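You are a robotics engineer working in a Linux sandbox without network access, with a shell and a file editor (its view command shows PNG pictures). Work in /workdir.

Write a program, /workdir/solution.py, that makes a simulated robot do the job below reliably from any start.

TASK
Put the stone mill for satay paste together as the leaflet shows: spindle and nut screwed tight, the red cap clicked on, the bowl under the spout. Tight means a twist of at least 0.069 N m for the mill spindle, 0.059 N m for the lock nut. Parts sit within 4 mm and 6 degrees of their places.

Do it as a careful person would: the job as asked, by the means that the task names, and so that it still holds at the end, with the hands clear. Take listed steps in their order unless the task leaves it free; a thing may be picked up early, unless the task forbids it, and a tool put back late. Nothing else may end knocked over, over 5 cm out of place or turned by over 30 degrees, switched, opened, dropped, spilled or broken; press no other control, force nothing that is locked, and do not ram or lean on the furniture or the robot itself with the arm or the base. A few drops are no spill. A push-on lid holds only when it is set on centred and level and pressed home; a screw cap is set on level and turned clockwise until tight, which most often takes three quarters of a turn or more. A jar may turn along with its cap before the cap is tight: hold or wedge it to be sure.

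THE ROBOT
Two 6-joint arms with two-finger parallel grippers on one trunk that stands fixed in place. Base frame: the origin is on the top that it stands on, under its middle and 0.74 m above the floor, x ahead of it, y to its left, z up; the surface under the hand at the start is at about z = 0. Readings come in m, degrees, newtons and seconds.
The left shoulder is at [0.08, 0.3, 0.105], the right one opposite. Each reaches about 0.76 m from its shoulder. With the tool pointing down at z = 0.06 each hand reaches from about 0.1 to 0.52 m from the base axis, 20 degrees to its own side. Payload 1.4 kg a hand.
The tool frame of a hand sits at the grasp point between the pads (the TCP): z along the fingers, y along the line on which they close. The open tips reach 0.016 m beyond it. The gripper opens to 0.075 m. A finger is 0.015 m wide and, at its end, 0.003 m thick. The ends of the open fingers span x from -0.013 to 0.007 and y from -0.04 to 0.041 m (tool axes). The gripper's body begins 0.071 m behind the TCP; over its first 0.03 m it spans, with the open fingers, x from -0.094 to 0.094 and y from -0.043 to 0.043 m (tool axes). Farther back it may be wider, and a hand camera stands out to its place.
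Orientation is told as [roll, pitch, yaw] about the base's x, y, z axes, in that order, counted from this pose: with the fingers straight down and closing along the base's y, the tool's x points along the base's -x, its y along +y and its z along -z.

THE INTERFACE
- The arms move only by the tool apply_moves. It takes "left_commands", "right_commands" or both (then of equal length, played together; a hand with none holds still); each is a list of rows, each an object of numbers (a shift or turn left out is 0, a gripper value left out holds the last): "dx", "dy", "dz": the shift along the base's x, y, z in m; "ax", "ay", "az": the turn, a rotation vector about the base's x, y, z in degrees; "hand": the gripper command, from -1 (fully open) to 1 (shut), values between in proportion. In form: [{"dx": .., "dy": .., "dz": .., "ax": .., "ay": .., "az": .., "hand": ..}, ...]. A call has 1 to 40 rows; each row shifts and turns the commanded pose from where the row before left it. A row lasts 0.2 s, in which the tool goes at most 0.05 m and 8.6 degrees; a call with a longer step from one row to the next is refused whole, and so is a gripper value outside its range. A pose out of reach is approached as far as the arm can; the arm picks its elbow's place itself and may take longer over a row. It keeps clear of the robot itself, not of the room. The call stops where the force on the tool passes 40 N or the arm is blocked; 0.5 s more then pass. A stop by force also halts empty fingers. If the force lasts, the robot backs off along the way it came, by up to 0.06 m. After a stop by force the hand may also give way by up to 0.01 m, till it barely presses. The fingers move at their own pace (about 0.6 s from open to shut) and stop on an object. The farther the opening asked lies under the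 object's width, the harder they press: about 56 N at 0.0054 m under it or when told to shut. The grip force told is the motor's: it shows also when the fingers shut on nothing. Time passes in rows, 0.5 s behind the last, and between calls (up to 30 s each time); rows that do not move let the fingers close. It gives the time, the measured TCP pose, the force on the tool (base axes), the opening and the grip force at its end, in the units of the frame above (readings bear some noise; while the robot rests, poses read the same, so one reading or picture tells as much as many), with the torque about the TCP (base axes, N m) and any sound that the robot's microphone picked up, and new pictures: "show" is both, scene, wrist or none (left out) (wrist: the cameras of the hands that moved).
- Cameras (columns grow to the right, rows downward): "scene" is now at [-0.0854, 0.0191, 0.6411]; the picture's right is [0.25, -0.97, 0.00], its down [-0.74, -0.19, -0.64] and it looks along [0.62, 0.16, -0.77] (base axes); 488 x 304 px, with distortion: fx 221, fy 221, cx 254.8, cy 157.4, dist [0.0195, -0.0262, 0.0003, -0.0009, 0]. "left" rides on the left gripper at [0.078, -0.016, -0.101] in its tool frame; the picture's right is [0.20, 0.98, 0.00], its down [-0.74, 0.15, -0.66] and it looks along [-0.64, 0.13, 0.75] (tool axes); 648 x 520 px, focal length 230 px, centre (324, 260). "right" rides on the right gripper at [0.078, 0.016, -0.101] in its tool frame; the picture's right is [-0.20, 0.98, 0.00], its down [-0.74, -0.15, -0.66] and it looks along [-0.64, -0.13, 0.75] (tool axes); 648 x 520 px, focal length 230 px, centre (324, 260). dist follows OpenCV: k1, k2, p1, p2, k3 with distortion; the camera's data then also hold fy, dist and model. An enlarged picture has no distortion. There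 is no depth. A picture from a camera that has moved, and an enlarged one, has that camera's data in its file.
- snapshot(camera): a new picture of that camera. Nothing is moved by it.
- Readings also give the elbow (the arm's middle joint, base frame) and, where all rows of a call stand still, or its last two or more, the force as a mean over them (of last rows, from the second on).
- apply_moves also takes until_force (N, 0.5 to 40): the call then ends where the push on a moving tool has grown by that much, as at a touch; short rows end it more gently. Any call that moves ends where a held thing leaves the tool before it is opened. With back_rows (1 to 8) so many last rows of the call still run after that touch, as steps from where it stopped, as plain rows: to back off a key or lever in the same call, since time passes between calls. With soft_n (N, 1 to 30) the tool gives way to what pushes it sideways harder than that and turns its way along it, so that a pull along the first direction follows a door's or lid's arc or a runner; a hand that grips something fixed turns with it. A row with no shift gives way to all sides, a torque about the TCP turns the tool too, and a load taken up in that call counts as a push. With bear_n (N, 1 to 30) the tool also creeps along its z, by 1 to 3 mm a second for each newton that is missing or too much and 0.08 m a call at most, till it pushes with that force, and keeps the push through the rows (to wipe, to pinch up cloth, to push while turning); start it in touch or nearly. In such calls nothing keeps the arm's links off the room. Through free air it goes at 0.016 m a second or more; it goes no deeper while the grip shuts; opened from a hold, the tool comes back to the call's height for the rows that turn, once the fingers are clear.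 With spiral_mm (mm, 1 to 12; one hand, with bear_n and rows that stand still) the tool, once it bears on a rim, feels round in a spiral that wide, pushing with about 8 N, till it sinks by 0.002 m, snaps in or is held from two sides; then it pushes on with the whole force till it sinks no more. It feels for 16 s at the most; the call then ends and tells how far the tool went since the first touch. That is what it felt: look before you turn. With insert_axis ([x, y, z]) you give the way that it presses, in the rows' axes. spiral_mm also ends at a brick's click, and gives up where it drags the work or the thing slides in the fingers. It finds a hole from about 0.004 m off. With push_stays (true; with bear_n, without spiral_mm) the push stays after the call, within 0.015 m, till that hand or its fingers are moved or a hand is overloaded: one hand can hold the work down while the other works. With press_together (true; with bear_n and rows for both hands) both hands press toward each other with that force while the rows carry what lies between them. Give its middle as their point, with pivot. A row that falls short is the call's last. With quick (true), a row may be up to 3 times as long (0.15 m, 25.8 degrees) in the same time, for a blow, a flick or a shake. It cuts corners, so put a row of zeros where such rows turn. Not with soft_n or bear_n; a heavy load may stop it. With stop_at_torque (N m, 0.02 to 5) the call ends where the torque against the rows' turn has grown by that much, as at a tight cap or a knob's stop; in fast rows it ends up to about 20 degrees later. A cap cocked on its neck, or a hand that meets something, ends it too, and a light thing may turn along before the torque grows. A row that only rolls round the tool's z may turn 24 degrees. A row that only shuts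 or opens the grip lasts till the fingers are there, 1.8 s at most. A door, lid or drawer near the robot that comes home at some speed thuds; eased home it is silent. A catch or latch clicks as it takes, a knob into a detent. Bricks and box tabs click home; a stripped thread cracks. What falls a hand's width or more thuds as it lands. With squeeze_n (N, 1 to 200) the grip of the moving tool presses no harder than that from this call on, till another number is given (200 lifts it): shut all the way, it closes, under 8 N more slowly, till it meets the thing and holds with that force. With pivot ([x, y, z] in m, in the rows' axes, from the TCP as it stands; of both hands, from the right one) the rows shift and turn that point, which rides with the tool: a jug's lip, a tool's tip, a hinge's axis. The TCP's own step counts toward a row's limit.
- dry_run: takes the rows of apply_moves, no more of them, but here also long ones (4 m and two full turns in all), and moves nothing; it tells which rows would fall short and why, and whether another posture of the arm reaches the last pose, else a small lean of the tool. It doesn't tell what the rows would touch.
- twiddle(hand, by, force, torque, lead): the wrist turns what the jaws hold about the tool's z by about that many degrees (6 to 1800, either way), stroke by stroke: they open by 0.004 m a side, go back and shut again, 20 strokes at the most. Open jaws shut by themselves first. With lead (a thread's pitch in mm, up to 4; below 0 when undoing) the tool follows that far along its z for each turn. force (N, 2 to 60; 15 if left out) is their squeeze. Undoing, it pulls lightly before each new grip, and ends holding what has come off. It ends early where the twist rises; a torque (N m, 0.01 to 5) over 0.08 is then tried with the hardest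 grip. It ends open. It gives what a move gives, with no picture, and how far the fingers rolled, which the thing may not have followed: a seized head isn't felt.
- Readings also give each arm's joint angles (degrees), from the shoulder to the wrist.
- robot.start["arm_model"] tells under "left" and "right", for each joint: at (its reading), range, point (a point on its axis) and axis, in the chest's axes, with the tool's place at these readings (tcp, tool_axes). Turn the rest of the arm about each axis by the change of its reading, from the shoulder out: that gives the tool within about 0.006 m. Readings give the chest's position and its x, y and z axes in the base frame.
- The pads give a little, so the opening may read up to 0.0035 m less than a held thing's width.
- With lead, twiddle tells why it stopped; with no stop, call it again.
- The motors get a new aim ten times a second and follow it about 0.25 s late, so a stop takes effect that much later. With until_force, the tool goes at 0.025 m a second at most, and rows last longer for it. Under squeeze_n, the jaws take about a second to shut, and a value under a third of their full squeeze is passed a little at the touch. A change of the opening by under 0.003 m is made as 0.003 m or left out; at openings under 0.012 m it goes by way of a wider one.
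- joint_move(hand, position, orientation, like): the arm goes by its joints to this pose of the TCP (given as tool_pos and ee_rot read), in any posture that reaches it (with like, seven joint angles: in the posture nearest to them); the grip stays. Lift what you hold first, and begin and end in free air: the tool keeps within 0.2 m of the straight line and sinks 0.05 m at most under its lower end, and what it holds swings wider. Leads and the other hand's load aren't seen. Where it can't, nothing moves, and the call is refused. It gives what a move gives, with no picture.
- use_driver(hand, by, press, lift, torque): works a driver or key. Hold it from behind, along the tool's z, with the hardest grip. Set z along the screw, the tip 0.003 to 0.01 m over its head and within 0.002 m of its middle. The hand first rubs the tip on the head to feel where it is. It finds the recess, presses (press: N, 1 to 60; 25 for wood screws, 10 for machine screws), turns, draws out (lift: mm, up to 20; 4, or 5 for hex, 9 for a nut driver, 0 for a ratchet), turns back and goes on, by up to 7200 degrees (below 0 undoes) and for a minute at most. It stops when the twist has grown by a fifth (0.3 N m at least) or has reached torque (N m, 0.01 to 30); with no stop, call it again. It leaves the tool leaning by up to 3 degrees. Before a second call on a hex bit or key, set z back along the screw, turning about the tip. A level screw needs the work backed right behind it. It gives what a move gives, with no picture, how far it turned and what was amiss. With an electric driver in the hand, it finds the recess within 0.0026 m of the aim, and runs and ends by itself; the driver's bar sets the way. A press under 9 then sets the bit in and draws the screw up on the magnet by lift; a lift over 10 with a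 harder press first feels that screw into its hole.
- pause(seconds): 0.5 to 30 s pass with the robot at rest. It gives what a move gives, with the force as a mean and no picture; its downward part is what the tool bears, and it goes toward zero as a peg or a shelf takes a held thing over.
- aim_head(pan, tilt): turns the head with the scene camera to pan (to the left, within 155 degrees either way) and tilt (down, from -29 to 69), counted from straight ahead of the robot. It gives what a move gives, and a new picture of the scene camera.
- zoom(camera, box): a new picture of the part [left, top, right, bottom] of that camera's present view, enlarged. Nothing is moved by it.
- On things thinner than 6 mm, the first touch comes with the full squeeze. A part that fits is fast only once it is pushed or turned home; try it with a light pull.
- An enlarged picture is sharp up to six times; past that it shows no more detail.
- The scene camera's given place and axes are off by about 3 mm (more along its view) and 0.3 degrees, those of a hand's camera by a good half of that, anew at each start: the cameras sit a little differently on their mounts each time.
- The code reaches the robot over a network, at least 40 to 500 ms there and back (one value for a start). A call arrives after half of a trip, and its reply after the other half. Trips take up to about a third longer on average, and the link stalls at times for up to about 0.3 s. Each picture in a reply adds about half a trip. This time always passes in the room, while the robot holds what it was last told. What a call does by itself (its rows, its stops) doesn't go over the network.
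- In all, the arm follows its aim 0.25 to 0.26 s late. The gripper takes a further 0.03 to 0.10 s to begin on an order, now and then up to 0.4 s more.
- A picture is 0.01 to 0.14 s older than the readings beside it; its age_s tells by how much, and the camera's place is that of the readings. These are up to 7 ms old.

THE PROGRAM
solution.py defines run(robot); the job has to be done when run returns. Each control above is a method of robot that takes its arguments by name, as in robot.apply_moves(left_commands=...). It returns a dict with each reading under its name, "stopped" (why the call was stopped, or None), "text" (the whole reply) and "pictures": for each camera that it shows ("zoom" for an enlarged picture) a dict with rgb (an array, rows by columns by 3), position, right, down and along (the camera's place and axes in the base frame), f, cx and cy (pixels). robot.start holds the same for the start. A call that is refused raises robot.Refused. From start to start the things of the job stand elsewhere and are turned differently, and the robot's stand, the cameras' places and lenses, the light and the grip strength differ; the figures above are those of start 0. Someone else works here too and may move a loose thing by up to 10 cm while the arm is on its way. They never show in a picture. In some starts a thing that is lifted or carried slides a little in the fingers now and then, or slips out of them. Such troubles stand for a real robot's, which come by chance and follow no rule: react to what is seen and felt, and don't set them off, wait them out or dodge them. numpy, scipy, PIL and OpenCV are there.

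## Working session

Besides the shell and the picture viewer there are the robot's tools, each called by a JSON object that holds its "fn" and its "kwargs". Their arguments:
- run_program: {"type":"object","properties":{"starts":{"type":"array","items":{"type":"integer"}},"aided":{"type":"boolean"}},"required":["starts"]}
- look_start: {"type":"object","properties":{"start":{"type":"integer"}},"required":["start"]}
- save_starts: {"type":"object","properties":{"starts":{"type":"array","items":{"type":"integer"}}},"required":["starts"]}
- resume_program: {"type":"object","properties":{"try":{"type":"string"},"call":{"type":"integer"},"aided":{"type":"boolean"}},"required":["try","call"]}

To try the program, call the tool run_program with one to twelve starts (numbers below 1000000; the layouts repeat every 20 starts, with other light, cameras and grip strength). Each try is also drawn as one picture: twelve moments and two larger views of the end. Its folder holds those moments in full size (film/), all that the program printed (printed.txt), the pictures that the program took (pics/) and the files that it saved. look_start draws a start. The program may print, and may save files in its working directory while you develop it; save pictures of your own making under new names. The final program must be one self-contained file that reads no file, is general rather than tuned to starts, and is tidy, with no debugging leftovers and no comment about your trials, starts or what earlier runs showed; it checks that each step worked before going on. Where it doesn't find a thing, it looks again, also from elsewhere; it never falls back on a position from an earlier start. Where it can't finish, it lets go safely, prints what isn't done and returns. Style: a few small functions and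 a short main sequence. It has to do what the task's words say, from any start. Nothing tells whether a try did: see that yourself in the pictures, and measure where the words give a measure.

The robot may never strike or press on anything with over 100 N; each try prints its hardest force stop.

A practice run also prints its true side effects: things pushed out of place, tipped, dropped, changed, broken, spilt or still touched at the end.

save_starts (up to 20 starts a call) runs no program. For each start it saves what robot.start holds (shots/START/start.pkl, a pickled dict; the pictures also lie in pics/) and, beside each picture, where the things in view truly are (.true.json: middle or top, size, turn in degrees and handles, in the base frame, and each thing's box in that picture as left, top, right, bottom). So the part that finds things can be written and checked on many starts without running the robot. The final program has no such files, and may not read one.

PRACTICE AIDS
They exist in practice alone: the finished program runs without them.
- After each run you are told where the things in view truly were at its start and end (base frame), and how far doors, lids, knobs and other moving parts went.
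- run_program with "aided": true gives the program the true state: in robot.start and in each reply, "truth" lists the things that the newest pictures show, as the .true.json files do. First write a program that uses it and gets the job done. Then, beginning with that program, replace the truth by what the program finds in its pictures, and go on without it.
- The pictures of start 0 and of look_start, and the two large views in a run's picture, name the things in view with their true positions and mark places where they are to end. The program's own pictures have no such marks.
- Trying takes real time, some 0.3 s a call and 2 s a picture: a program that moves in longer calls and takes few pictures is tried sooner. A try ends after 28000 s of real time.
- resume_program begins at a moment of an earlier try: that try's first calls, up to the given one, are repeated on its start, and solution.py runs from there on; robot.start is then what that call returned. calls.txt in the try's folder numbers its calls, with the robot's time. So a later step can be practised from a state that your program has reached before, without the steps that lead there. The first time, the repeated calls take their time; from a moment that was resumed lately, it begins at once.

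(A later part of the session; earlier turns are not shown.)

```bash
cd /workdir; cat src/5_shop.py src/6_skills.py
```

```text
# ---------------------------------------------------------------- the workplace

class Shop:
    """The robot and all that stands around it."""

    def __init__(self, robot):
        self.robot, self.belief, self.random = robot, Belief(), np.random.default_rng(0)
        self.arms = [Arm(self, name) for name in ("left", "right")]
        self.lenses = robot.start["pictures"]
        self.neck = self.belief.fix(Body(), None, camera_pose(self.lenses["scene"]), np.zeros(6))
        self.head = self.belief.fix(Body("scene"), self.neck, self.neck.pose(), (3, 3, 4, 0.3, 0.3, 0.3))
        self.mill, self.board = Body("mill", MILL), Body("board", BOARD)
        self.parts = kit(self.mill)
        self.spindle, _, self.stone, self.crank, self.peg, _, self.nut, self.grip, self.cap, _, _ = self.parts

    def known(self):
        return [thing for thing in (self.mill, self.board, *self.parts) if thing in self.belief.cells]

    def in_reach(self, places, margin=0.0):
        """Whether places are within the part of the table that lies between the robot and the leaflet."""
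        x, y, _ = put(inv(self.board.pose()), places).T if self.board in self.known() else np.zeros(3)
        return (y < np.where(np.abs(x) < 0.3, 0.2, 0.27) + margin) & (np.abs(places[..., :2] - (0.36, 0)) < np.add((0.33, 0.65), margin)).all(-1)

    def picture(self, camera, points=None):
        """A new view; with points, enlarged on them."""
        if points is None:
            return View(self.robot.snapshot(camera=camera.name)["pictures"][camera.name], camera)
        lens = self.lenses[camera.name]
        size, local = np.array(lens["rgb"].shape[1::-1]), put(inv(camera.pose()), points)
        pixels = (local[:, :2] / local[:, 2:].clip(0.01) * lens["f"] + (lens["cx"], lens["cy"])).clip(0, size)
        box = (size * np.clip(1.2 * (np.ptp(pixels, axis=0) / size).max(), 0.2 if camera is self.head else 0.33, 0.8)).astype(int)
        corner = ((pixels.min(0) + pixels.max(0) - box) / 2).clip(0, size - box).astype(int)
        return View(self.robot.zoom(camera=camera.name, box=np.r_[corner, corner + box].tolist())["pictures"]["zoom"], camera)

    def screens(self, view, body):
        """The triangles of all that may hide a body."""
        others = [(thing.shape, thing.pose()) for thing in self.known() if thing is not body]
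        others += [(join(CARRIAGE, fingers(arm.opening, 0.5 if view.camera is arm.camera else 3)), arm.hand.pose())
                   for arm in self.arms if arm.hand is not body]
        others += [(LIMB, arm.parent.pose() @ frame) for arm in self.arms for frame in links(arm.q + arm.offsets)[1:3]]
        return [put(T, shape.triangles) for shape, T in others if view.shows(view.pixels(T, shape.points[::9])).any()]

    def measure(self, view, body, least=0.38):
        """Whether a body shows about where it is thought to be; if so, the belief is corrected."""
        return self.belief.measure(view, body, self.screens(view, body), least) >= least

    def clearances(self, arm, centres, radii, ignore=()):
        """How far sets of balls on an arm keep from each block of the surroundings, with the blocks as the first axis."""
        y = -arm.side * 0.3
        robot = np.array([(-0.07, -0.07, 0, 0.07, 0.07, 0.7, 0.07), (-0.01, -0.37, 0, 0.13, -0.23, 0.15, 0.07), (-0.01, 0.23, 0, 0.13, 0.37, 0.15, 0.07),
                          (-0.1, y - 0.07, 0, 0.15, y + 0.07, 0.5, 0), (0.1, y - 0.1, 0.27, 0.42, y + 0.1, 0.55, 0), (-2, -2, -1, 2, 2, 0, 0)])
        solids = [(np.eye(4), robot)]
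        if self.board in self.belief.cells:
            solids += [(self.board.pose() @ pose((0, 0.195, 0), about(0, -35 * DEG)), np.array([(-0.35, 0, 0, 0.35, 0.2, 0.4, 0)])),
                       (self.board.pose(), np.array([(-1, -1, 0, -0.6, 1, 1, 0)]))]
        solids += [(thing.pose(), thing.shape.blocks) for thing in self.known() if thing is not arm.held and thing not in ignore]
        gaps = []
        for T, blocks in solids:
            local = put(inv(T), centres).astype("f4")
            near = (distances(local, [np.r_[blocks[:, :3].min(0), blocks[:, 3:6].max(0), 0]])[0] - radii < 0.04)
            apart = np.full((len(blocks), *near.shape), 0.04, "f4")
            apart[:, near] = distances(local[near], blocks) - np.broadcast_to(radii, near.shape)[near]
            gaps.append(apart.min(-1))
        return np.concatenate(gaps)

    def awkwardness(self, arm, hands, opening, lift, ignore=()):
        """A cost for each pose of the hand and the way down to it: infinite where it cannot be."""
        _, first, same = np.unique(np.round(hands.reshape(-1, 16) * 2000 + 0.123), axis=0, return_index=True, return_inverse=True)
        poses = hands.reshape(-1, 4, 4)[first]
        q = arm.solve(raised(poses, np.c_[[0, lift]]))
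        cost = arm.strain(q).mean(0) + np.where(np.abs(poses[:, 2, 1]) < 0.2, 20 * poses[:, 2, 1] ** 2, np.inf)
        free = np.isfinite(cost)
        if free.any():
            gaps = self.clearances(arm, *arm.balls(q[:, free], opening), ignore).min(1)
            cost[free] += np.where(gaps.min(0) > -0.3 * MM, 2 * ((1 - gaps / 0.012).clip(0) ** 2).sum(0), np.inf)
        return cost[same.ravel()].reshape(hands.shape[:-2])


# ---------------------------------------------------------------- choosing how to hold

SPINS = np.arange(-180, 180, 10) * DEG
LEANS = np.arange(-180, 180, 7.5) * DEG


def grasps(part):
    """Poses of the hand on a part, in its frame."""
    return pose(part.hold, aim(SPINS[:, None], LEANS).reshape(-1, 3, 3)) @ pose(-PINCH)


def hover(part):
    return max(0.05, part.height - part.hold[2] + 0.025)


def span(part):
    return min(WIDEST, part.width + 0.022)


def placing(shop, arm, part, seat, options, out=0.0):
    """The cost of putting a part in a seat, for each of its spins there and each of these grasps."""
    lift = (seat.hover() - seat.pose())[2, 3] - out
    cost = shop.awkwardness(arm, raised(seat.pose(SPINS), out)[:, None] @ options, part.width + 0.012, lift, [part])
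    return cost + (part.keyed and seat is part.seat) * (np.abs(SPINS) + 0.7 * (SPINS != 0))[:, None]


def plan(shop, part, start, seat):
    """The cost, arm and grasp of the best way to take a part from a pose to a seat."""
    options, choices = grasps(part), [(np.inf, None, None)]
    for arm in shop.arms:
        sag = (part is shop.stone) * 20 * max(0, np.linalg.norm((start - arm.foot)[:3, 3]) - 0.45)
        taking = shop.awkwardness(arm, start @ options, span(part), hover(part)) + sag
        index = np.flatnonzero(np.isfinite(taking))
        if len(index):
            cost = taking[index] + placing(shop, arm, part, seat, options[index]).min(0)
            choices.append((cost.min(), arm, options[index[cost.argmin()]]))
    return min(choices, key=lambda choice: choice[0])


def rests(shop, part):
    """Seats on free spots of the board: upright, and for a turned part also lying in various directions."""
    spots = np.mgrid[-300:301:20, -130:131:20, 9:10].reshape(3, -1).T
    disc = np.mgrid[-1:1:13j, -1:1:13j, 0:1].reshape(3, -1).T
    disc = disc[np.linalg.norm(disc, axis=1) <= 1] * (0.1 if part is shop.crank else 0.045 + part.width / 2) + (0, 0, 3 * MM)
    places = put(shop.board.pose(), spots * MM)
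    crowded = (shop.clearances(shop.arms[0], places[:, None] + disc, np.zeros(len(disc)), [part]) < 2 * MM).sum(0)
    seats, radius = [], np.abs(part.shape.points[:, 1]).max() / MM
    for arm in shop.arms:
        spot = spots[np.argmin(crowded + np.linalg.norm(places - (0.3, arm.side * 0.12, 0), axis=1))]
        if part.height < 2.1 * part.width or part.keyed:
            seats.append(Seat(shop.board, spot, 4, 5))
        if part.height > part.width / 2 and not part.keyed:
            turns = about(2, SPINS[::3]) @ about(1, 90 * DEG)
            seats += [Seat(shop.board, spot + (0, 0, radius) - turn @ part.hold / MM, 4, 5, turn=turn) for turn in turns]
    return seats


def relay(shop, part):
    """A rest by way of which a part that lies badly gets to its seat."""
    def cost(rest):
        there = plan(shop, part, part.pose(), rest)[0]
        return there + min(20, plan(shop, part, rest.pose(), part.seat)[0]) if np.isfinite(there) else there

    return min(rests(shop, part), key=cost)


def sweep(shop, arm, part, hand):
    """The longest clockwise run of poses round a part's axis, from a pose of the hand on it, that the arm makes with ease."""
    hands = part.pose() @ pose(turn=about(2, np.arange(150, -151, -7.5) * DEG)) @ inv(part.pose()) @ hand
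    cost = shop.awkwardness(arm, hands, part.width + 0.012, 0.02, [part])
    easy = cost < cost.min() + 0.6
    runs = np.cumsum(~easy)
    return hands[easy & (runs == np.bincount(runs[easy], minlength=1).argmax())], cost.min()


# ---------------------------------------------------------------- looking

def corners(*bodies):
    return np.concatenate([put(body.pose(), body.shape.points[::7]) for body in bodies])


def calibrate(shop, arm):
    """Learn where the fingers are for the camera, and the joints' offsets, from a few looks at the mill."""
    middle = shop.mill.pose()[:3, 3]
    toward = np.arctan2(*(middle - arm.foot[:3, 3])[1::-1])
    for turn, lean, back, height in ((0, 40, 0.12, 0.13), (35, 25, 0.08, 0.09), (-35, 30, 0.06, 0.09)):
        heading = toward + turn * DEG
        arm.travel(arm.bend(pose(middle + (-back * np.cos(heading), -back * np.sin(heading), height), aim(heading, lean * DEG))))
        bearings(shop, arm)
        shop.measure(shop.picture(arm.camera, put(arm.hand.pose(), [(0, -0.05, 0.02), (0, 0.05, -0.03)])), arm.hand)
    arm.travel(arm.rest)


def bearings(shop, arm):
    """Pin a hand's camera down by a wide look at the mill and the board."""
    view = shop.picture(arm.camera)
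    for body in (shop.mill, shop.board):
        shop.measure(view, body)


def track(shop, view, body, spread, frame=None):
    """Measure a body; where it does not show, allow that it has moved by the spread, and measure again."""
    if shop.measure(view, body):
        return True
    doubt = shop.belief.doubt.copy()
    shop.belief.loosen(body, spread, frame)
    if not shop.measure(view, body, 0.5):
        shop.belief.doubt = doubt
        return False
    return True


def stir(shop, spin=2):
    """Allow that a touch has turned the stone or the crank, or has tipped the crank over the stone's edge."""
    shop.belief.loosen(shop.mill, (0.4, 0.4, 0, 0, 0, 0.2))
    for part in (shop.stone, shop.crank):
        if part.fitted():
            shop.belief.loosen(part, (0.2, 0.2, 0, 0, 0, spin))
    if shop.crank.fitted():
        shop.belief.loosen(shop.crank, (0, 0, 0, 0.4, 1 if shop.nut.fitted() else 3, 0), shop.crank.pose() @ pose((25.8 * MM, 0, 0)))


def inspect(shop, camera, part):
    """Look at a part that has been put down, and at the stone and the crank on the spindle."""
    turning = [other for other in (shop.stone, shop.crank) if other.fitted()]
    view = shop.picture(camera, corners(part, *turning))
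    shop.measure(view, shop.mill)
    seen = {other: track(shop, view, other, (0, 0, 0, 0, 0, 25)) for other in turning}
    return seen[part] if part in seen else shop.measure(view, part)


def watch(shop, arm, part, seat):
    """See how a held part sits in the fingers and over a seat, through the hand's camera and the head's."""
    if not holds(arm, part):
        raise Trouble("it slipped out of the fingers")
    pinch = arm.hand.pose() @ pose(PINCH)
    shop.belief.loosen(part, (1, 0.1, 1, 0.1, 2, 0.1), pinch)
    points = np.r_[corners(part), put(seat.pose(0, seat.entry), np.r_[np.eye(3), -np.eye(3)] * 0.02)]
    bearings(shop, arm)
    near, far = shop.picture(arm.camera, points), shop.picture(shop.head, points)
    track(shop, near, part, (6, 0, 6, 0, 15, 0), pinch)
    shop.measure(far, shop.mill)
    if seat.host is shop.crank and not (shop.measure(near, shop.crank) | track(shop, far, shop.crank, (0, 0, 0, 0, 2, 15))):
        raise Trouble("the crank is not where it was")
    for view in (near, far) if seat.host not in (shop.crank, shop.board) else ():
        shop.measure(view, seat.host)
    shop.measure(far, part)


# ---------------------------------------------------------------- handling

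def holds(arm, part):
    return abs(arm.opening - part.width + 1.5 * MM) < 3.5 * MM


def approach(shop, arm, part, grasp):
    """Bring the open fingers round a part, looking at it on the way."""
    arm.open(span(part))
    expected, misses = part.pose() @ grasp, 0
    arm.travel(arm.bend(raised(expected, hover(part))))
    bearings(shop, arm)
    for share in (0.4, 0, 0):
        if not shop.measure(shop.picture(arm.camera, corners(part)), part):
            misses += 2 if share else 1
        if misses > 1 or (np.abs(gap(expected, part.pose() @ grasp) / UNITS) > 12).any():
            raise Trouble("it does not lie as it did")
        goal = part.pose() @ grasp
        arm.settle(arm.bend(raised(goal, share * hover(part))) if share else goal, 2 * MM if share else 0.9 * MM)


def grab(arm, part, squeeze):
    arm.shut(squeeze)
    if not holds(arm, part):
        raise Trouble("the fingers missed it")


def take(shop, arm, part, grasp):
    """Pick a part up. The fingers centre it and square it between them."""
    approach(shop, arm, part, grasp)
    grab(arm, part, part.squeeze)
    T = inv(arm.hand.pose()) @ part.pose()
    up = unit(T[:3, 2] * (1, 0, 1))
    side = unit(np.cross(up, T[:3, 0]))
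    T = pose(put(T, part.hold) * (1, 0, 1), np.c_[np.cross(side, up), side, up]) @ pose(-part.hold)
    lift = hover(part) + part.fitted() * part.seat.entry
    shop.belief.fix(part, arm.hand, arm.hand.pose() @ T, (0.7, 0.25, 0.7, 0.4, 1.5, 0.4), arm.hand.pose() @ pose(PINCH))
    shop.belief.loosen(part, (0, 0, 0, 0, 0, 2 * part.keyed), part.pose() @ pose(part.hold))
    arm.held = part
    arm.settle(raised(arm.hand.pose(), lift), 8 * MM)


def best_spin(shop, arm, part, seat):
    cost = placing(shop, arm, part, seat, inv(part.local)[None], 4 * MM)[:, 0]
    if not np.isfinite(cost.min()):
        raise Trouble("it lies badly in the fingers")
    return SPINS[cost.argmin()]


def feed(arm, part, seat, spin, aside):
    """Feed a held part into a seat, till it stalls with the command some way ahead or is down to the stop."""
    out = seat.out(part)
    for _ in range(40):
        step = 3 * MM if out > seat.entry - 1.5 * MM else np.clip(min(0.6 * out, 2 * (seat.entry - out)), 5 * MM, 14 * MM)
        goal = seat.pose(spin, max(out - step, seat.stop - 1.5 * MM))
        if arm.follow(arm.solve(pose(aside) @ goal @ inv(part.local)), 3 * MM)["stopped"]:
            break
        before, out = out, seat.out(part)
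        say('feed', out / MM, -arm.pressure() @ seat.outward() / MM, gap(pose(aside) @ seat.pose(spin, out), part.pose()) / UNITS)
        if out < seat.stop or before - out < 1 * MM and -arm.pressure() @ seat.outward() > 12 * MM:
            break


def caught(shop, arm, part):
    """Give a held part a first stroke on its thread, and tell by a light pull whether the thread has taken it."""
    path = arm.solve(sweep(shop, arm, part, arm.hand.pose())[0])
    arm.follow(path[np.abs(path - arm.q).sum(1).argmin()::-1])
    arm.follow(path, stop_at_torque=0.12)
    arm.relax()
    before = part.seat.out(part)
    arm.follow(arm.solve(raised(arm.hand.pose(), 16 * MM)), 5 * MM)
    say('pull', before / MM, part.seat.out(part) / MM)
    return part.seat.out(part) < before + 7 * MM


def insert(shop, arm, part, seat, spin):
    """Line a held part up over a seat and feed it in. Where it sticks, draw it back and try again a little aside."""
    def over(height):
        return pose(aside + (0, 0, height)) @ seat.pose(spin, seat.entry) @ inv(part.local)

    for attempt in range(8):
        aside = about(2, 2.4 * attempt)[:, 0] * 0.8 * MM * np.sqrt(max(0, attempt - 1))
        watch(shop, arm, part, seat)
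        arm.settle(over(0.012), 1 * MM)
        for height in (0.007, 0.002):
            watch(shop, arm, part, seat)
            for rest in (0.0025, 0):
                arm.follow(arm.solve(over(height + rest)))
                say('down', gap(over(height + rest), arm.hand.pose()) / UNITS)
        truth(shop, part)
        arm.tare()
        feed(arm, part, seat, spin, aside)
        stir(shop, 3 * (seat.host is shop.crank))
        watch(shop, arm, part, seat)
        truth(shop, part)
        if "snap" in arm.heard or seat.out(part) < seat.home and (seat is not part.seat or not part.screwed or caught(shop, arm, part)):
            return
        say('STUCK', part.name, seat.out(part) / MM)
        arm.relax()
        arm.settle(pose(seat.outward() * (seat.entry - seat.out(part) + 0.008)) @ arm.hand.pose(), 3 * MM)
        stir(shop, 3 * (seat.host is shop.crank))
        spin = seat.spin(part) if part.screwed else spin
    raise Trouble("it does not go in")


def lift_off(arm, part):
    """Open the fingers and lift them off a part."""
    arm.relax()
    arm.open(part.width + 0.012)
    arm.held = None
    arm.follow([arm.solve(arm.bend(T)) for T in raised(arm.hand.pose(), np.linspace(0, hover(part), 6)[1:])], 0.012)


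def withdraw(shop, arm, part):
    """Let go of a part, and see that it has stayed where it was put."""
    lift_off(arm, part)
    stir(shop, 3)
    bearings(shop, arm)
    seen = inspect(shop, arm.camera, part)
    arm.travel(arm.rest)
    if not inspect(shop, shop.head, part) | seen:
        raise Trouble("it is not where it was left")
    for other in shop.parts:
        if other is part or other.keyed and other.fitted(): truth(shop, other)


def click(arm, cap):
    """Press the held cap down on its pin, and tell whether it has snapped on."""
    while "snap" not in arm.heard and -arm.pressure()[2] < 0.09 and np.linalg.norm((cap.pose() - cap.seat.pose())[:3, 3]) < 9 * MM:
        reply = arm.follow([arm.solve(cap.seat.pose(cap.seat.spin(cap), cap.seat.out(cap) - 6 * MM) @ inv(cap.local))] * 3, 3 * MM)
        say('press', cap.seat.out(cap) / MM, arm.pressure() / MM, reply.get("heard"), gap(cap.seat.pose(cap.seat.spin(cap)), cap.pose()) / UNITS)
        if reply["stopped"]:
            break
    return "snap" in arm.heard


def set_down(shop, arm, part, seat):
    """Carry a held part to a seat, and leave it there."""
    spin = best_spin(shop, arm, part, seat)
    arm.travel(seat.hover(spin) @ inv(part.local))
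    for stage in seat.stages:
        insert(shop, arm, part, stage, spin)
    if seat is shop.cap.seat:
        part.fast = click(arm, part)
    out = seat.out(part) if part.screwed else 0
    shop.belief.fix(part, seat.host, seat.pose(seat.spin(part), out), (0.5, 0.5, 2, 1.5, 1.5, 2 * part.keyed))
    withdraw(shop, arm, part)


def carry(shop, part):
    """Take a part to its seat, by way of a rest where no one grasp serves for both ends."""
    seat = None
    while seat is not part.seat:
        seat = part.seat if plan(shop, part, part.pose(), part.seat)[0] < 8 else relay(shop, part)
        cost, arm, grasp = plan(shop, part, part.pose(), seat)
        if not np.isfinite(cost):
            raise Trouble("there is no way to hold it")
        say('PLAN', part.name, arm.name, 'cost %.1f' % cost, 'lean %.0f' % (np.arccos(-grasp[2, 2]) / DEG), arm.solve(part.pose() @ grasp) / DEG, 'seat' if seat is part.seat else 'REST')
        take(shop, arm, part, grasp)
        set_down(shop, arm, part, seat)


def tighten(shop, part):
    """Turn a part down its thread, stroke by stroke, till the twist has stopped two strokes running."""
    pinch, choices = put(part.pose(), part.hold), []
    for arm in shop.arms:
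        heading = np.arctan2(*(pinch - arm.foot[:3, 3])[1::-1])
        choices += [(*sweep(shop, arm, part, pose(pinch, aim(heading, lean * DEG)) @ pose(-PINCH)), arm) for lean in range(25, 75, 5)]
    hands, _, arm = max(choices, key=lambda choice: len(choice[0]) - 6 * choice[1])
    stroke, stops = inv(part.pose()) @ hands, 0
    say('TIGHTEN', arm.name, len(hands), 'lean %.0f' % (np.arccos(-hands[0, 2, 2]) / DEG))
    approach(shop, arm, part, stroke[0])
    for count in range(1, 60):
        grab(arm, part, part.squeeze)
        stops = stops + 1 if "torque" in str(arm.follow(arm.solve(part.pose() @ stroke[1:]), stop_at_torque=0.12)["stopped"]) else 0
        if stops == 2:
            break
        arm.relax()
        arm.open(part.width + 0.012)
        part.nudge(np.eye(6)[2] * (stops == 0) * -PITCH * len(stroke) / 48)
        path = arm.solve(part.pose() @ stroke)
        arm.follow(path[np.abs(path - arm.q).sum(1).argmin()::-1])
        if count % 5 == 0:
            shop.belief.loosen(part, (0, 0, 1, 0, 0, 0))
            bearings(shop, arm)
            shop.measure(shop.picture(arm.camera, corners(part)), part)
            truth(shop, part)
        arm.settle(part.pose() @ stroke[0], 1.5 * MM)
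    shop.belief.loosen(part, (0, 0, 1, 0, 0, 0))
    withdraw(shop, arm, part)
    if stops < 2 or abs(part.seat.out(part)) > 2.5 * MM:
        raise Trouble("it is not tight")
    shop.belief.fix(part, part.seat.host, part.seat.pose(), (0.15, 0.15, 0.2, 0.15, 0.15, 0))
    part.fast = True


def swing(shop, part, handle):
    """Turn the stone or the crank on the spindle, by a handle, toward the spout: as far as one grasp gets it."""
    seat, spin = part.seat, part.seat.spin(part)
    spins = np.linspace(spin, 0, 2 + int(abs(spin) / (7.5 * DEG)))
    options, choices = grasps(handle), []
    hands = seat.pose(spins)[:, None] @ inv(part.pose()) @ handle.pose() @ options
    for arm in shop.arms:
        worst = np.maximum.accumulate(shop.awkwardness(arm, hands, span(handle), hover(handle), [part]))
        cost = worst + 2 * np.abs(spins)[:, None] + (spins != 0)[:, None]
        end, best = np.unravel_index(np.argmin(cost), cost.shape)
        choices.append((cost.min(), arm, end, options[best]))
    _, arm, end, grasp = min(choices, key=lambda choice: choice[0])
    say('SWING', part.name, arm.name, spin / DEG, spins[end] / DEG)
    approach(shop, arm, handle, grasp)
    grab(arm, handle, 20)
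    turns = seat.pose(np.linspace(seat.spin(part), spins[end], end + 2)) @ inv(seat.pose(seat.spin(part)))
    hands = turns @ arm.hand.pose()
    arm.follow(arm.solve(hands), 0.01)
    arm.settle(hands[-1], 1 * MM)
    part.local = inv(seat.host.pose()) @ turns[-1] @ part.pose()
    stir(shop, 2)
    withdraw(shop, arm, handle)


def align(shop, part, handle, within):
    for _ in range(6):
        if abs(part.seat.spin(part)) < within:
            return
        swing(shop, part, handle)
    raise Trouble("it does not stay turned toward the spout")
```

```bash
cd /workdir; cat src/7_find.py src/8_main.py; echo ------; cat dev/hooks.py; echo -----; cat dev/t6.py; echo -----; cat dev/h4.py; echo ----; cat build.sh from.sh sm.sh lg.sh
```

```text
# ---------------------------------------------------------------- finding things

Match, first = namedtuple("Match", "weight score pose"), itemgetter(0)
TILTS = (0, 18, 45, 72, 92, 180)


def orientations(tilts, step, keyed):
    """Orientations at these tilts, about a step apart; a keyed thing's differ in their spin as well."""
    return np.concatenate([about(2, np.arange(0, 360, step / (keyed or abs(np.sin(tilt * DEG)) + 1e-3)) * DEG) @ about(0, tilt * DEG) for tilt in tilts])


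def middle(shape):
    return (shape.points.min(0) + shape.points.max(0)) / 2


def off_colour(view, part, tints):
    """A penalty for colours that are not the part's."""
    tint = np.array(TINTS[part.name])
    slack = np.array((0.3, 0.05, 0.06)) + 0.2 * np.abs(tint)
    return 0.07 * np.log1p((((tints - view.camera.wood - tint) / slack) ** 2).sum(-1) ** 2 / 2)


def weigh(view, T, pixels, score):
    """The weight of a match: how well it agrees, over what length, and less for a thing that does not stand upright."""
    length = len(np.unique(pixels * np.linalg.norm(view.eye(T)) / view.f // (3 * MM), axis=0))
    return (score - 0.05 * (T[2, 2] < 0.99) - 0.05 * (T[2, 2] < -0.5)) * length


def scan(view, thing, turns, height, within):
    """Poses of a thing in these orientations, resting at about this height, at which it meets many edges: the best first."""
    shape, eye, stride = thing.shape, view.camera.pose()[:3, 3], 1 + int(view.f > 500)
    half, centre = int(0.07 * view.f / stride), middle(shape)
    maps = view.edge_maps(stride + 1)[:, ::stride, ::stride]
    maps = np.array([np.pad(np.where(view.open[::stride, ::stride], m - 0.5 * cv2.blur(m, (15, 15)), 0.35), 2 * half) for m in maps])
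    tints = np.pad(view.logs[::stride, ::stride] @ TINT, ((2 * half,) * 2, (2 * half,) * 2, (0, 0)))
    hope = maps.max(0) > 0.36
    if thing.name in TINTS:
        hope &= cv2.erode(off_colour(view, thing, cv2.blur(tints, (3, 3))), np.ones((7, 7))) < 0.08

    def placed(pixel, turn):
        ray, level = view.ray(pixel), height - ((shape.points - centre) @ turn[2]).min()
        return pose(eye + ray * (level - eye[2]) / min(ray[2], -0.01) - turn @ centre, turn)

    def mean(layers, pixels):
        origins = ((pixels / stride).round().astype(int) + half).clip(0, view.size // stride + 2 * half)
        return sum(layer[v:v + 2 * half, u:u + 2 * half] for layer, (u, v) in zip(layers, origins)) / len(origins)

    def best_in(cell, turn):
        T = placed(cell * stride, turn)
        index = contour(shape, view.eye(T))
        pixels, normals, _ = view.trace(shape, T, index[::1 + len(index) // 90])
        votes = mean([maps[d] for d in directions(normals)], pixels)
        if thing.name in TINTS:
            votes -= off_colour(view, thing, mean(repeat(tints), view.pixels(T, skin(shape, view.eye(T), count=16))))
        v, u = np.unravel_index(votes.argmax(), votes.shape)
        return weigh(view, T, view.pixels(T, shape.points[index]), votes.max() - 0.25), placed((cell + (u, v) - half) * stride, turn)

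    found = []
    for u, v in np.mgrid[half:maps.shape[2] - 3 * half:2 * half, half:maps.shape[1] - 3 * half:2 * half].reshape(2, -1).T:
        if hope[v + half:v + 3 * half, u + half:u + 3 * half].sum() > 10 and within(placed((u * stride, v * stride), turns[0])[:3, 3], 0.07):
            best = [pair for pair in (best_in(np.array((u, v)), turn) for turn in turns) if within(put(pair[1], centre), 0.025)]
            found += best[:1] + sorted(best[1:], key=first)[-3:]
    return [T for _, T in sorted(found, key=first, reverse=True)]


def supported(shop, view, part, T):
    """The pose at which a part lies on something and looks as it does at pose T; None if there is no such place."""
    ray = unit(put(T, middle(part.shape)) - view.camera.pose()[:3, 3])
    poses = pose(np.arange(50, -60, -1.5)[:, None] * MM * ray) @ T
    points = put(poses, part.shape.points[::1 + len(part.shape.points) // 60])
    room = points[..., 2].min(1)
    for thing in (shop.board, shop.mill, *filter(Part.fitted, shop.parts)):
        blocks = thing.shape.blocks[:1 if part is shop.spindle and thing is shop.board else None]
        room = np.minimum(room, distances(put(inv(thing.pose()), points), blocks).min((0, 2)))
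    first_free = np.argmax(room > -1 * MM)
    return poses[first_free] if first_free and shop.in_reach(points[first_free, points[0, :, 2].argmin()]) else None


def judge(shop, view, part, T, screens):
    """Fit a part to a view from a pose, and see how well it agrees in outline and colour."""
    tilt = 0.5 if T[2, 2] > 0.999 and part is not shop.crank else 8
    root = adjoint(pose(middle(part.shape))) * (5, 5, 4, tilt, tilt, 8) * UNITS
    for reaches in ((12, 8, 6, 4), (5, 3, 2)):
        best = fit(view, part.shape, T, T, root @ root.T, screens, reaches)
        T = best.pose
    tints = view.tints(T, skin(part.shape, view.eye(T), [put(inv(T), screen) for screen in screens]))
    if len(tints) < 8 or not best.count:
        return Match(-np.inf, 0.0, T)
    score = best.score - off_colour(view, part, tints.mean(0))
    return Match(weigh(view, T, view.pixels(T, part.shape.points[view.outline(part.shape, T, screens)]), score - 0.35), score, T)


def likeliest(shop, view, part, starts):
    """The best match of a part, from these poses, that has something to lie on."""
    screens = shop.screens(view, part)
    for match in sorted((judge(shop, view, part, T, screens) for T in starts), key=first, reverse=True):
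        T = supported(shop, view, part, match.pose)
        if T is not None:
            return match._replace(pose=T)
    return Match(-np.inf, 0.0, None)


def twins(shop, part, T):
    """A pose, and the others about the same middle that a part could be mistaken for."""
    turns = T[:3, :3] @ (about(2, SPINS) if part is shop.stone else about(2 if part.keyed else 0, (0, np.pi)))
    turns = turns if part.keyed else np.r_[turns, orientations(TILTS, 25, False)]
    return pose(put(T, middle(part.shape)), turns) @ pose(-middle(part.shape))


def adopt(shop, view, part, T):
    """Settle how a part lies that shows at about this pose, and take it into the belief. Returns the match's score."""
    match = likeliest(shop, view, part, twins(shop, part, T))
    if match.score > 0.5 and match.weight > 4:
        tilt = 4 if match.pose[2, 2] > 0.99 else 12
        shop.belief.fix(part, None, match.pose, (12, 12, 7, tilt, tilt, 12), pose(put(match.pose, middle(part.shape))))
        shop.measure(view, part)
        view.wipe(part.shape, part.pose(), shop.screens(view, part))
        say('FOUND', part.name, '%.2f %.0f' % (match.score, match.weight), put(part.pose(), middle(part.shape)) / MM, 'tilt %.0f' % (np.arccos(part.pose()[2, 2]) / DEG))
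    return match.score


def spot(shop, view, part):
    """The best match of a part anywhere on the table or the mill."""
    turns = orientations((0, 100, -100), 10, True) if part is shop.crank else orientations(TILTS[:1 if part.keyed else None], 20, False)
    starts = scan(view, part, turns, 7 * MM, shop.in_reach)[:50]
    starts += scan(view, part, turns, MILL_TOP, lambda place, margin: np.linalg.norm(place - shop.mill.pose()[:3, 3]) < 0.08 + margin)[:6]
    return likeliest(shop, view, part, starts)


def discover(shop, view, parts):
    """Search a view for these parts, and take the clearest matches first."""
    for match, part in sorted(((spot(shop, view, part), part) for part in parts), key=lambda pair: -pair[0].score):
        if match.score > 0.4:
            adopt(shop, view, part, match.pose)
# ---------------------------------------------------------------- the job

def install(shop, part):
    """Do one step of the leaflet, or what is left of it."""
    if not part.fitted() or part.seat.out(part) > (part.seat.home if part.screwed else 4.5 * MM) or part is shop.cap and not part.fast:
        carry(shop, part)
    if part.screwed and not part.fast:
        tighten(shop, part)
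    if part.keyed:
        align(shop, part, part, (3 if part is shop.stone else 7) * DEG)
    if part is shop.cap:
        if not part.fast:
            raise Trouble("it has not clicked on")
        align(shop, shop.crank, shop.grip, 1.5 * DEG)
    if part.seat.out(part) > 4.5 * MM:
        raise Trouble("it does not sit in its place")


def clear_hands(shop, part):
    """Put down what a hand still holds, and bring both hands to rest."""
    for arm in shop.arms:
        if arm.held and holds(arm, part) and "snap" not in arm.heard:
            arm.relax()
            arm.follow(arm.solve(arm.bend(raised(arm.hand.pose(), 0.05))), 0.012)
            rest = min(rests(shop, part), key=lambda seat: placing(shop, arm, part, seat, inv(part.local)[None], 4 * MM).min())
            set_down(shop, arm, part, rest)
        if arm.held:
            part.fast = "snap" in arm.heard
            shop.belief.fix(part, None, part.pose(), (3, 3, 3, 3, 3, 3))
        if np.linalg.norm(gap(arm.hand.pose(), arm.rest)[:3]) > 0.05:
            lift_off(arm, part)
            arm.travel(arm.rest)


def persist(shop, part, tries=8):
    """Install a part; after any trouble, clear the hands, see where things are and go on from there."""
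    for attempt in range(tries):
        try:
            if attempt:
                clear_hands(shop, part)
                review(shop, part)
            install(shop, part)
            return True
        except (Trouble, shop.robot.Refused) as trouble:
            tell(f"{part.name}: {trouble}")
    return False


------


# ================= dev hooks
import pickle, time, os, traceback
np.set_printoptions(precision=2, suppress=True, linewidth=200)
class Logged:
    def __init__(self, robot):
        self._r, self.start, self.n, self.truth, self.clock, self.log = robot, robot.start, 0, {}, 0, open('log.txt', 'w')
        self.obs = open('obs.pkl', 'wb'); self.tape = open('tape.pkl', 'wb'); pickle.dump(robot.start, self.tape)
        self.Refused = robot.Refused; self.keep(robot.start)
    def keep(self, r):
        for t in r.get('truth', []): self.truth[t['name']] = t
    def __getattr__(self, name):
        if name.startswith('_'): raise AttributeError(name)
        def call(**kw):
            r = getattr(self._r, name)(**kw); self.n += 1; self.keep(r); self.clock = r.get('clock', self.clock); self.last = r
            pickle.dump((name, kw, r), self.tape); self.tape.flush()
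            if name == 'apply_moves':
                h = 'left' if 'left_commands' in kw else 'right'; rows = kw[h + '_commands']
                extra = [l for l in r['text'].split('\n') if not l.startswith(('clock', 'left_', 'right_', 'chest', 'head pan', 'left joints', 'right joints', 'truth', 'true'))]
                say('  mv', h[0], len(rows), np.array([sum(x.get(k, 0) for x in rows) for k in ('dx', 'dy', 'dz')]) * 1e3, {k: v for k, v in kw.items() if 'commands' not in k} or '',
                    'p', np.array(r[h + '_tool_pos']) * 1e3, 'F', r[h + '_contact_force'], 'Mz', r[h + '_moment'][2], 'o %.1f' % (r[h + '_opening'] * 1e3), r[h + '_gripper_force'], ' | '.join(extra)[:400])
            return r
        return call
DEV = {}
def say(*a):
    R = DEV['robot']; print('%d %.0fs' % (R.n, R.clock), *a, file=R.log, flush=True)
def tell(*a):
    say(*a); print(*a)
_measure = Belief.measure
def measure_logged(self, view, body, screens=(), least=0.45):
    before = inv(view.camera.pose()) @ body.pose(); s = _measure(self, view, body, screens, least); T = body.pose()
    g = gap(before, inv(view.camera.pose()) @ T) / UNITS
    say('see', view.camera.name, 'f%.0f' % view.f, body.name, '%.2f' % s, g, 'MISS' if s < least else '')
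    if not hasattr(view, 'im'): view.im = (255 * (view.rgb / 255) ** .7).astype('u1'); view.n = DEV['robot'].n
    for u in view.pixels(T, body.shape.points[view.outline(body.shape, T, screens)]):
        cv2.circle(view.im, tuple(int(x) for x in np.round(u * 16)), 13, (0, 255, 0) if s >= least else (255, 0, 255), -1, cv2.LINE_AA, 4)
    C = inv(view.camera.pose())
    if body.name not in ('mill', 'board', 'fingers'): pickle.dump((view.n, body.name, s, C @ T, [put(C, x).astype('f4') for x in screens], view.camera.pose()), DEV['robot'].obs); DEV['robot'].obs.flush()
    cv2.imwrite('ov_%04d.jpg' % view.n, (view.im if view.camera.name == 'scene' else view.im[::-1, ::-1])[..., ::-1])
    return s
Belief.measure = measure_logged
def save(shop, tag, *extra):
    R = shop.robot; shop.robot = None; lenses = shop.lenses
    names = {k: v for k, v in globals().items() if isinstance(v, type)}
    def enc(o):
        return o
    import copyreg, io
    class P(pickle.Pickler):
        def persistent_id(self, o):
            if isinstance(o, type) and names.get(o.__name__) is o and o.__name__ in ('Shop', 'Arm', 'Body', 'Part', 'Belief', 'Shape', 'View', 'Seat'): return o.__name__
    P(open('state_%s.pkl' % tag, 'wb')).dump((R.n + DEV.get('n0', 0), shop, extra)); shop.robot = R
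    say('SAVED', tag, 'call', R.n + DEV.get('n0', 0))
def load(robot, path):
    class U(pickle.Unpickler):
        def persistent_load(self, name): return globals()[name]
    n, shop, extra = U(open(path, 'rb')).load(); shop.robot = robot; DEV['n0'] = n
    for p, q in zip(shop.parts, kit(shop.mill)):
        for k, v in vars(q).items():
            if k == 'seat':
                for st in v.stages: st.host = {t.name: t for t in [shop.mill, *shop.parts]}[st.host.name]
            if k not in STATE: setattr(p, k, v)
        if not hasattr(p, 'fast'): p.fast = p.fitted()
    for a in shop.arms: a.heard = ''
    return (shop, *extra)
STATE = ('parent', 'local', 'fast')
NAMES = {'spindle': 'mill spindle', 'brass ring': 'brass bearing ring', 'upper stone': 'upper millstone', 'red cap': 'grip cap', 'bowl': 'small blue bowl'}
def aided_survey(shop):
    R = shop.robot
    for arm in shop.arms:
        arm.follow(arm.solve(raised(arm.hand.pose(), .04))); arm.follow(np.linspace(arm.q, arm.solve(arm.rest), 8)[1:])
    shop.neck.local = camera_pose(R.aim_head(pan=0, tilt=55)['pictures']['scene']); t = R.truth; Z = about(2, -90 * DEG)
    shop.belief.fix(shop.mill, None, pose(np.array(t['stone mill base']['centre']) + [0, .045, .045], Z), (1, 1, .3, .05, .05, .3))
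    shop.belief.fix(shop.board, None, pose((*t['stone mill board']['centre'][:2], 0), Z), (1, 1, .3, .05, .05, .3))
    for p in shop.parts:
        T, tilt = aided_pose(shop, p)
        shop.belief.fix(p, None, T, (1.5, 1.5, 1, .5 + tilt / 1.5, .5 + tilt / 1.5, 2 * p.keyed))
        if tilt > 2:
            for _ in range(2): shop.measure(shop.picture(shop.head, corners(p)), p)
    shop.measure(shop.picture(shop.head, corners(shop.mill)), shop.mill)
def run(robot):
    DEV['robot'] = robot = Logged(robot)
    try: trial(robot)
    except Exception: tell(traceback.format_exc()[-700:])
def truth(shop, part):
    t = shop.robot.truth.get(NAMES.get(part.name, part.name)); c = put(part.pose(), (.045 * (part.name == 'crank arm'), 0, part.height / 2))
    if t: say('TRUTH', part.name, t['centre'], t['yaw'], t['tilt'], 'belief', c * 1e3, 'out %.1f spin %.1f' % (part.seat.out(part) / MM, part.seat.spin(part) / DEG))
def aided_pose(shop, p):
    x = shop.robot.truth[NAMES.get(p.name, p.name)]
    return pose((*x['centre'][:2], x['centre'][2] - p.height / 2), about(2, x['yaw'] * DEG)) @ pose((-.045 * (p.name == 'crank arm'), 0, 0)), x['tilt']
def aided_review(shop, part):
    shop.picture(shop.head); T, tilt = aided_pose(shop, part); tell('REVIEW', part.name, T[:3, 3] * 1e3, tilt, 'belief', part.pose()[:3, 3] * 1e3)
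    if tilt > 20: raise RuntimeError('tilted')
    if np.linalg.norm((T - part.seat.pose())[:2, 3]) < .008:
        shop.belief.fix(part, part.seat.host, part.seat.pose(part.seat.spin(Body0(T)), (T - part.seat.pose())[2, 3]), (.5, .5, 2, 1, 1, 3 * part.keyed))
    else: shop.belief.fix(part, None, T, (1.5, 1.5, 1, tilt / 2 + 1, tilt / 2 + 1, 2 * part.keyed))
    shop.measure(shop.picture(shop.head, corners(part)), part)
def Body0(T):
    b = Body(); b.local = T; return b
-----
review = aided_review
def trial(robot):
    shop = Shop(robot); aided_survey(shop)
    for arm in shop.arms: calibrate(shop, arm)
    for i, part in enumerate(shop.parts):
        save(shop, 'p%d' % i)
        if not persist(shop, part, 4): return tell('GAVE UP', part.name)
    tell('DONE', robot.clock, robot.n)
-----
from off import *
LOG={}
def say(*a):
    if a[0]=='FOUND': LOG[a[1]]=a[2]
import d2; d2.say=say
def wood(view,shop):
    view.camera.wood=np.median(view.tints(shop.board.pose(),np.mgrid[-.38:.38:20j,-.15:.15:8j,.009:.01:1j].reshape(3,-1).T),0)
def setup(s):
    shop,t=truth_shop(s); pics=survey(s)[0]; v=View(mosaic(pics),shop.head); shop.neck.local=camera_pose(pics[0])
    for a in shop.arms: a.q=a.solve(a.rest); a.nudge(np.zeros(6))
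    for p in shop.parts: shop.belief.cells.pop(p,None)
    shop.measure(v,shop.mill); shop.measure(v,shop.board); wood(v,shop)
    for b in (shop.mill,shop.board): v.wipe(b.shape,b.pose(),shop.screens(v,b))
    return shop,t,v
def report(s,shop,t,t0):
    out=[]
    for p in shop.parts:
        x=t.get(NAMES.get(p.name,p.name)); n=p.name.split()[-1]
        if p not in shop.known(): out.append(n+':LOST'); continue
        e=np.linalg.norm(put(p.pose(),middle(p.shape))-x['centre'])/MM if x else -1; tilt=np.arccos(p.pose()[2,2])/DEG
        if p.name in('crank grip','brass ring','white washer'): tilt=min(tilt,180-tilt)
        dy=(np.arctan2(*p.pose()[1::-1,0])/DEG-x['yaw']+180)%360-180 if p.keyed and x else 0
        if e>7 or e<0 or abs(tilt-x['tilt'])>9 or abs(dy)>5 or float(LOG[p.name][:4])<.6: out.append('%s:%s e%.0f t%.0f/%s y%.0f'%(n,LOG[p.name],e,tilt,x and x['tilt'],dy))
    print(s,'%.0fs'%(time.time()-t0),*out,flush=True)
if __name__=='__main__':
  for s in map(int,sys.argv[1:]):
    shop,t,v=setup(s); t0=time.time()
    discover(shop,v,shop.parts)
    report(s,shop,t,t0)
----
#!/bin/sh
cat src/[1-9]_*.py > solution.py
[ -n "$1" ] && cat dev/hooks.py "$1" >> solution.py
python3 -m py_compile solution.py && wc -l solution.py
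#!/bin/sh
# from.sh RUN PART : build a trial that goes on from a saved part
sed "s/RUN/$1/; s/FROM/$2/g" dev/t4.py > /tmp/t.py && ./build.sh /tmp/t.py && grep "SAVED p$2 " runs/$1/log.txt
#!/bin/sh
# sm.sh RUN : events
grep "PLAN\|STUCK\|SWING\|TIGHTEN\|heard\|^[0-9]* [0-9]*s [a-z ]*: \|REVIEW\|left the tool\|blocked\|DONE" /workdir/runs/$1/log.txt | sed 's/\([0-9]\.[0-9]\)[0-9]*/\1/g; s/  */ /g; s/ mv .*\(heard\|stopped\)/ \1/; s/\[[^]]*\] seat//; s/; the comm.*//' | cut -c1-100 | tr '\n' ';'; echo
#!/bin/sh
# lg.sh RUN FROM TO : short log between call numbers
awk -v a=$2 -v b=$3 '$1>=a && $1<=b' /workdir/runs/$1/log.txt | grep -v "see .* \(board\|mill\) 0.[5-9]" | sed 's/\([0-9]\.[0-9][0-9]\)[0-9]*/\1/g; s/  */ /g; s/Mz [-0-9.]* //' | cut -c1-${4:-150}
```

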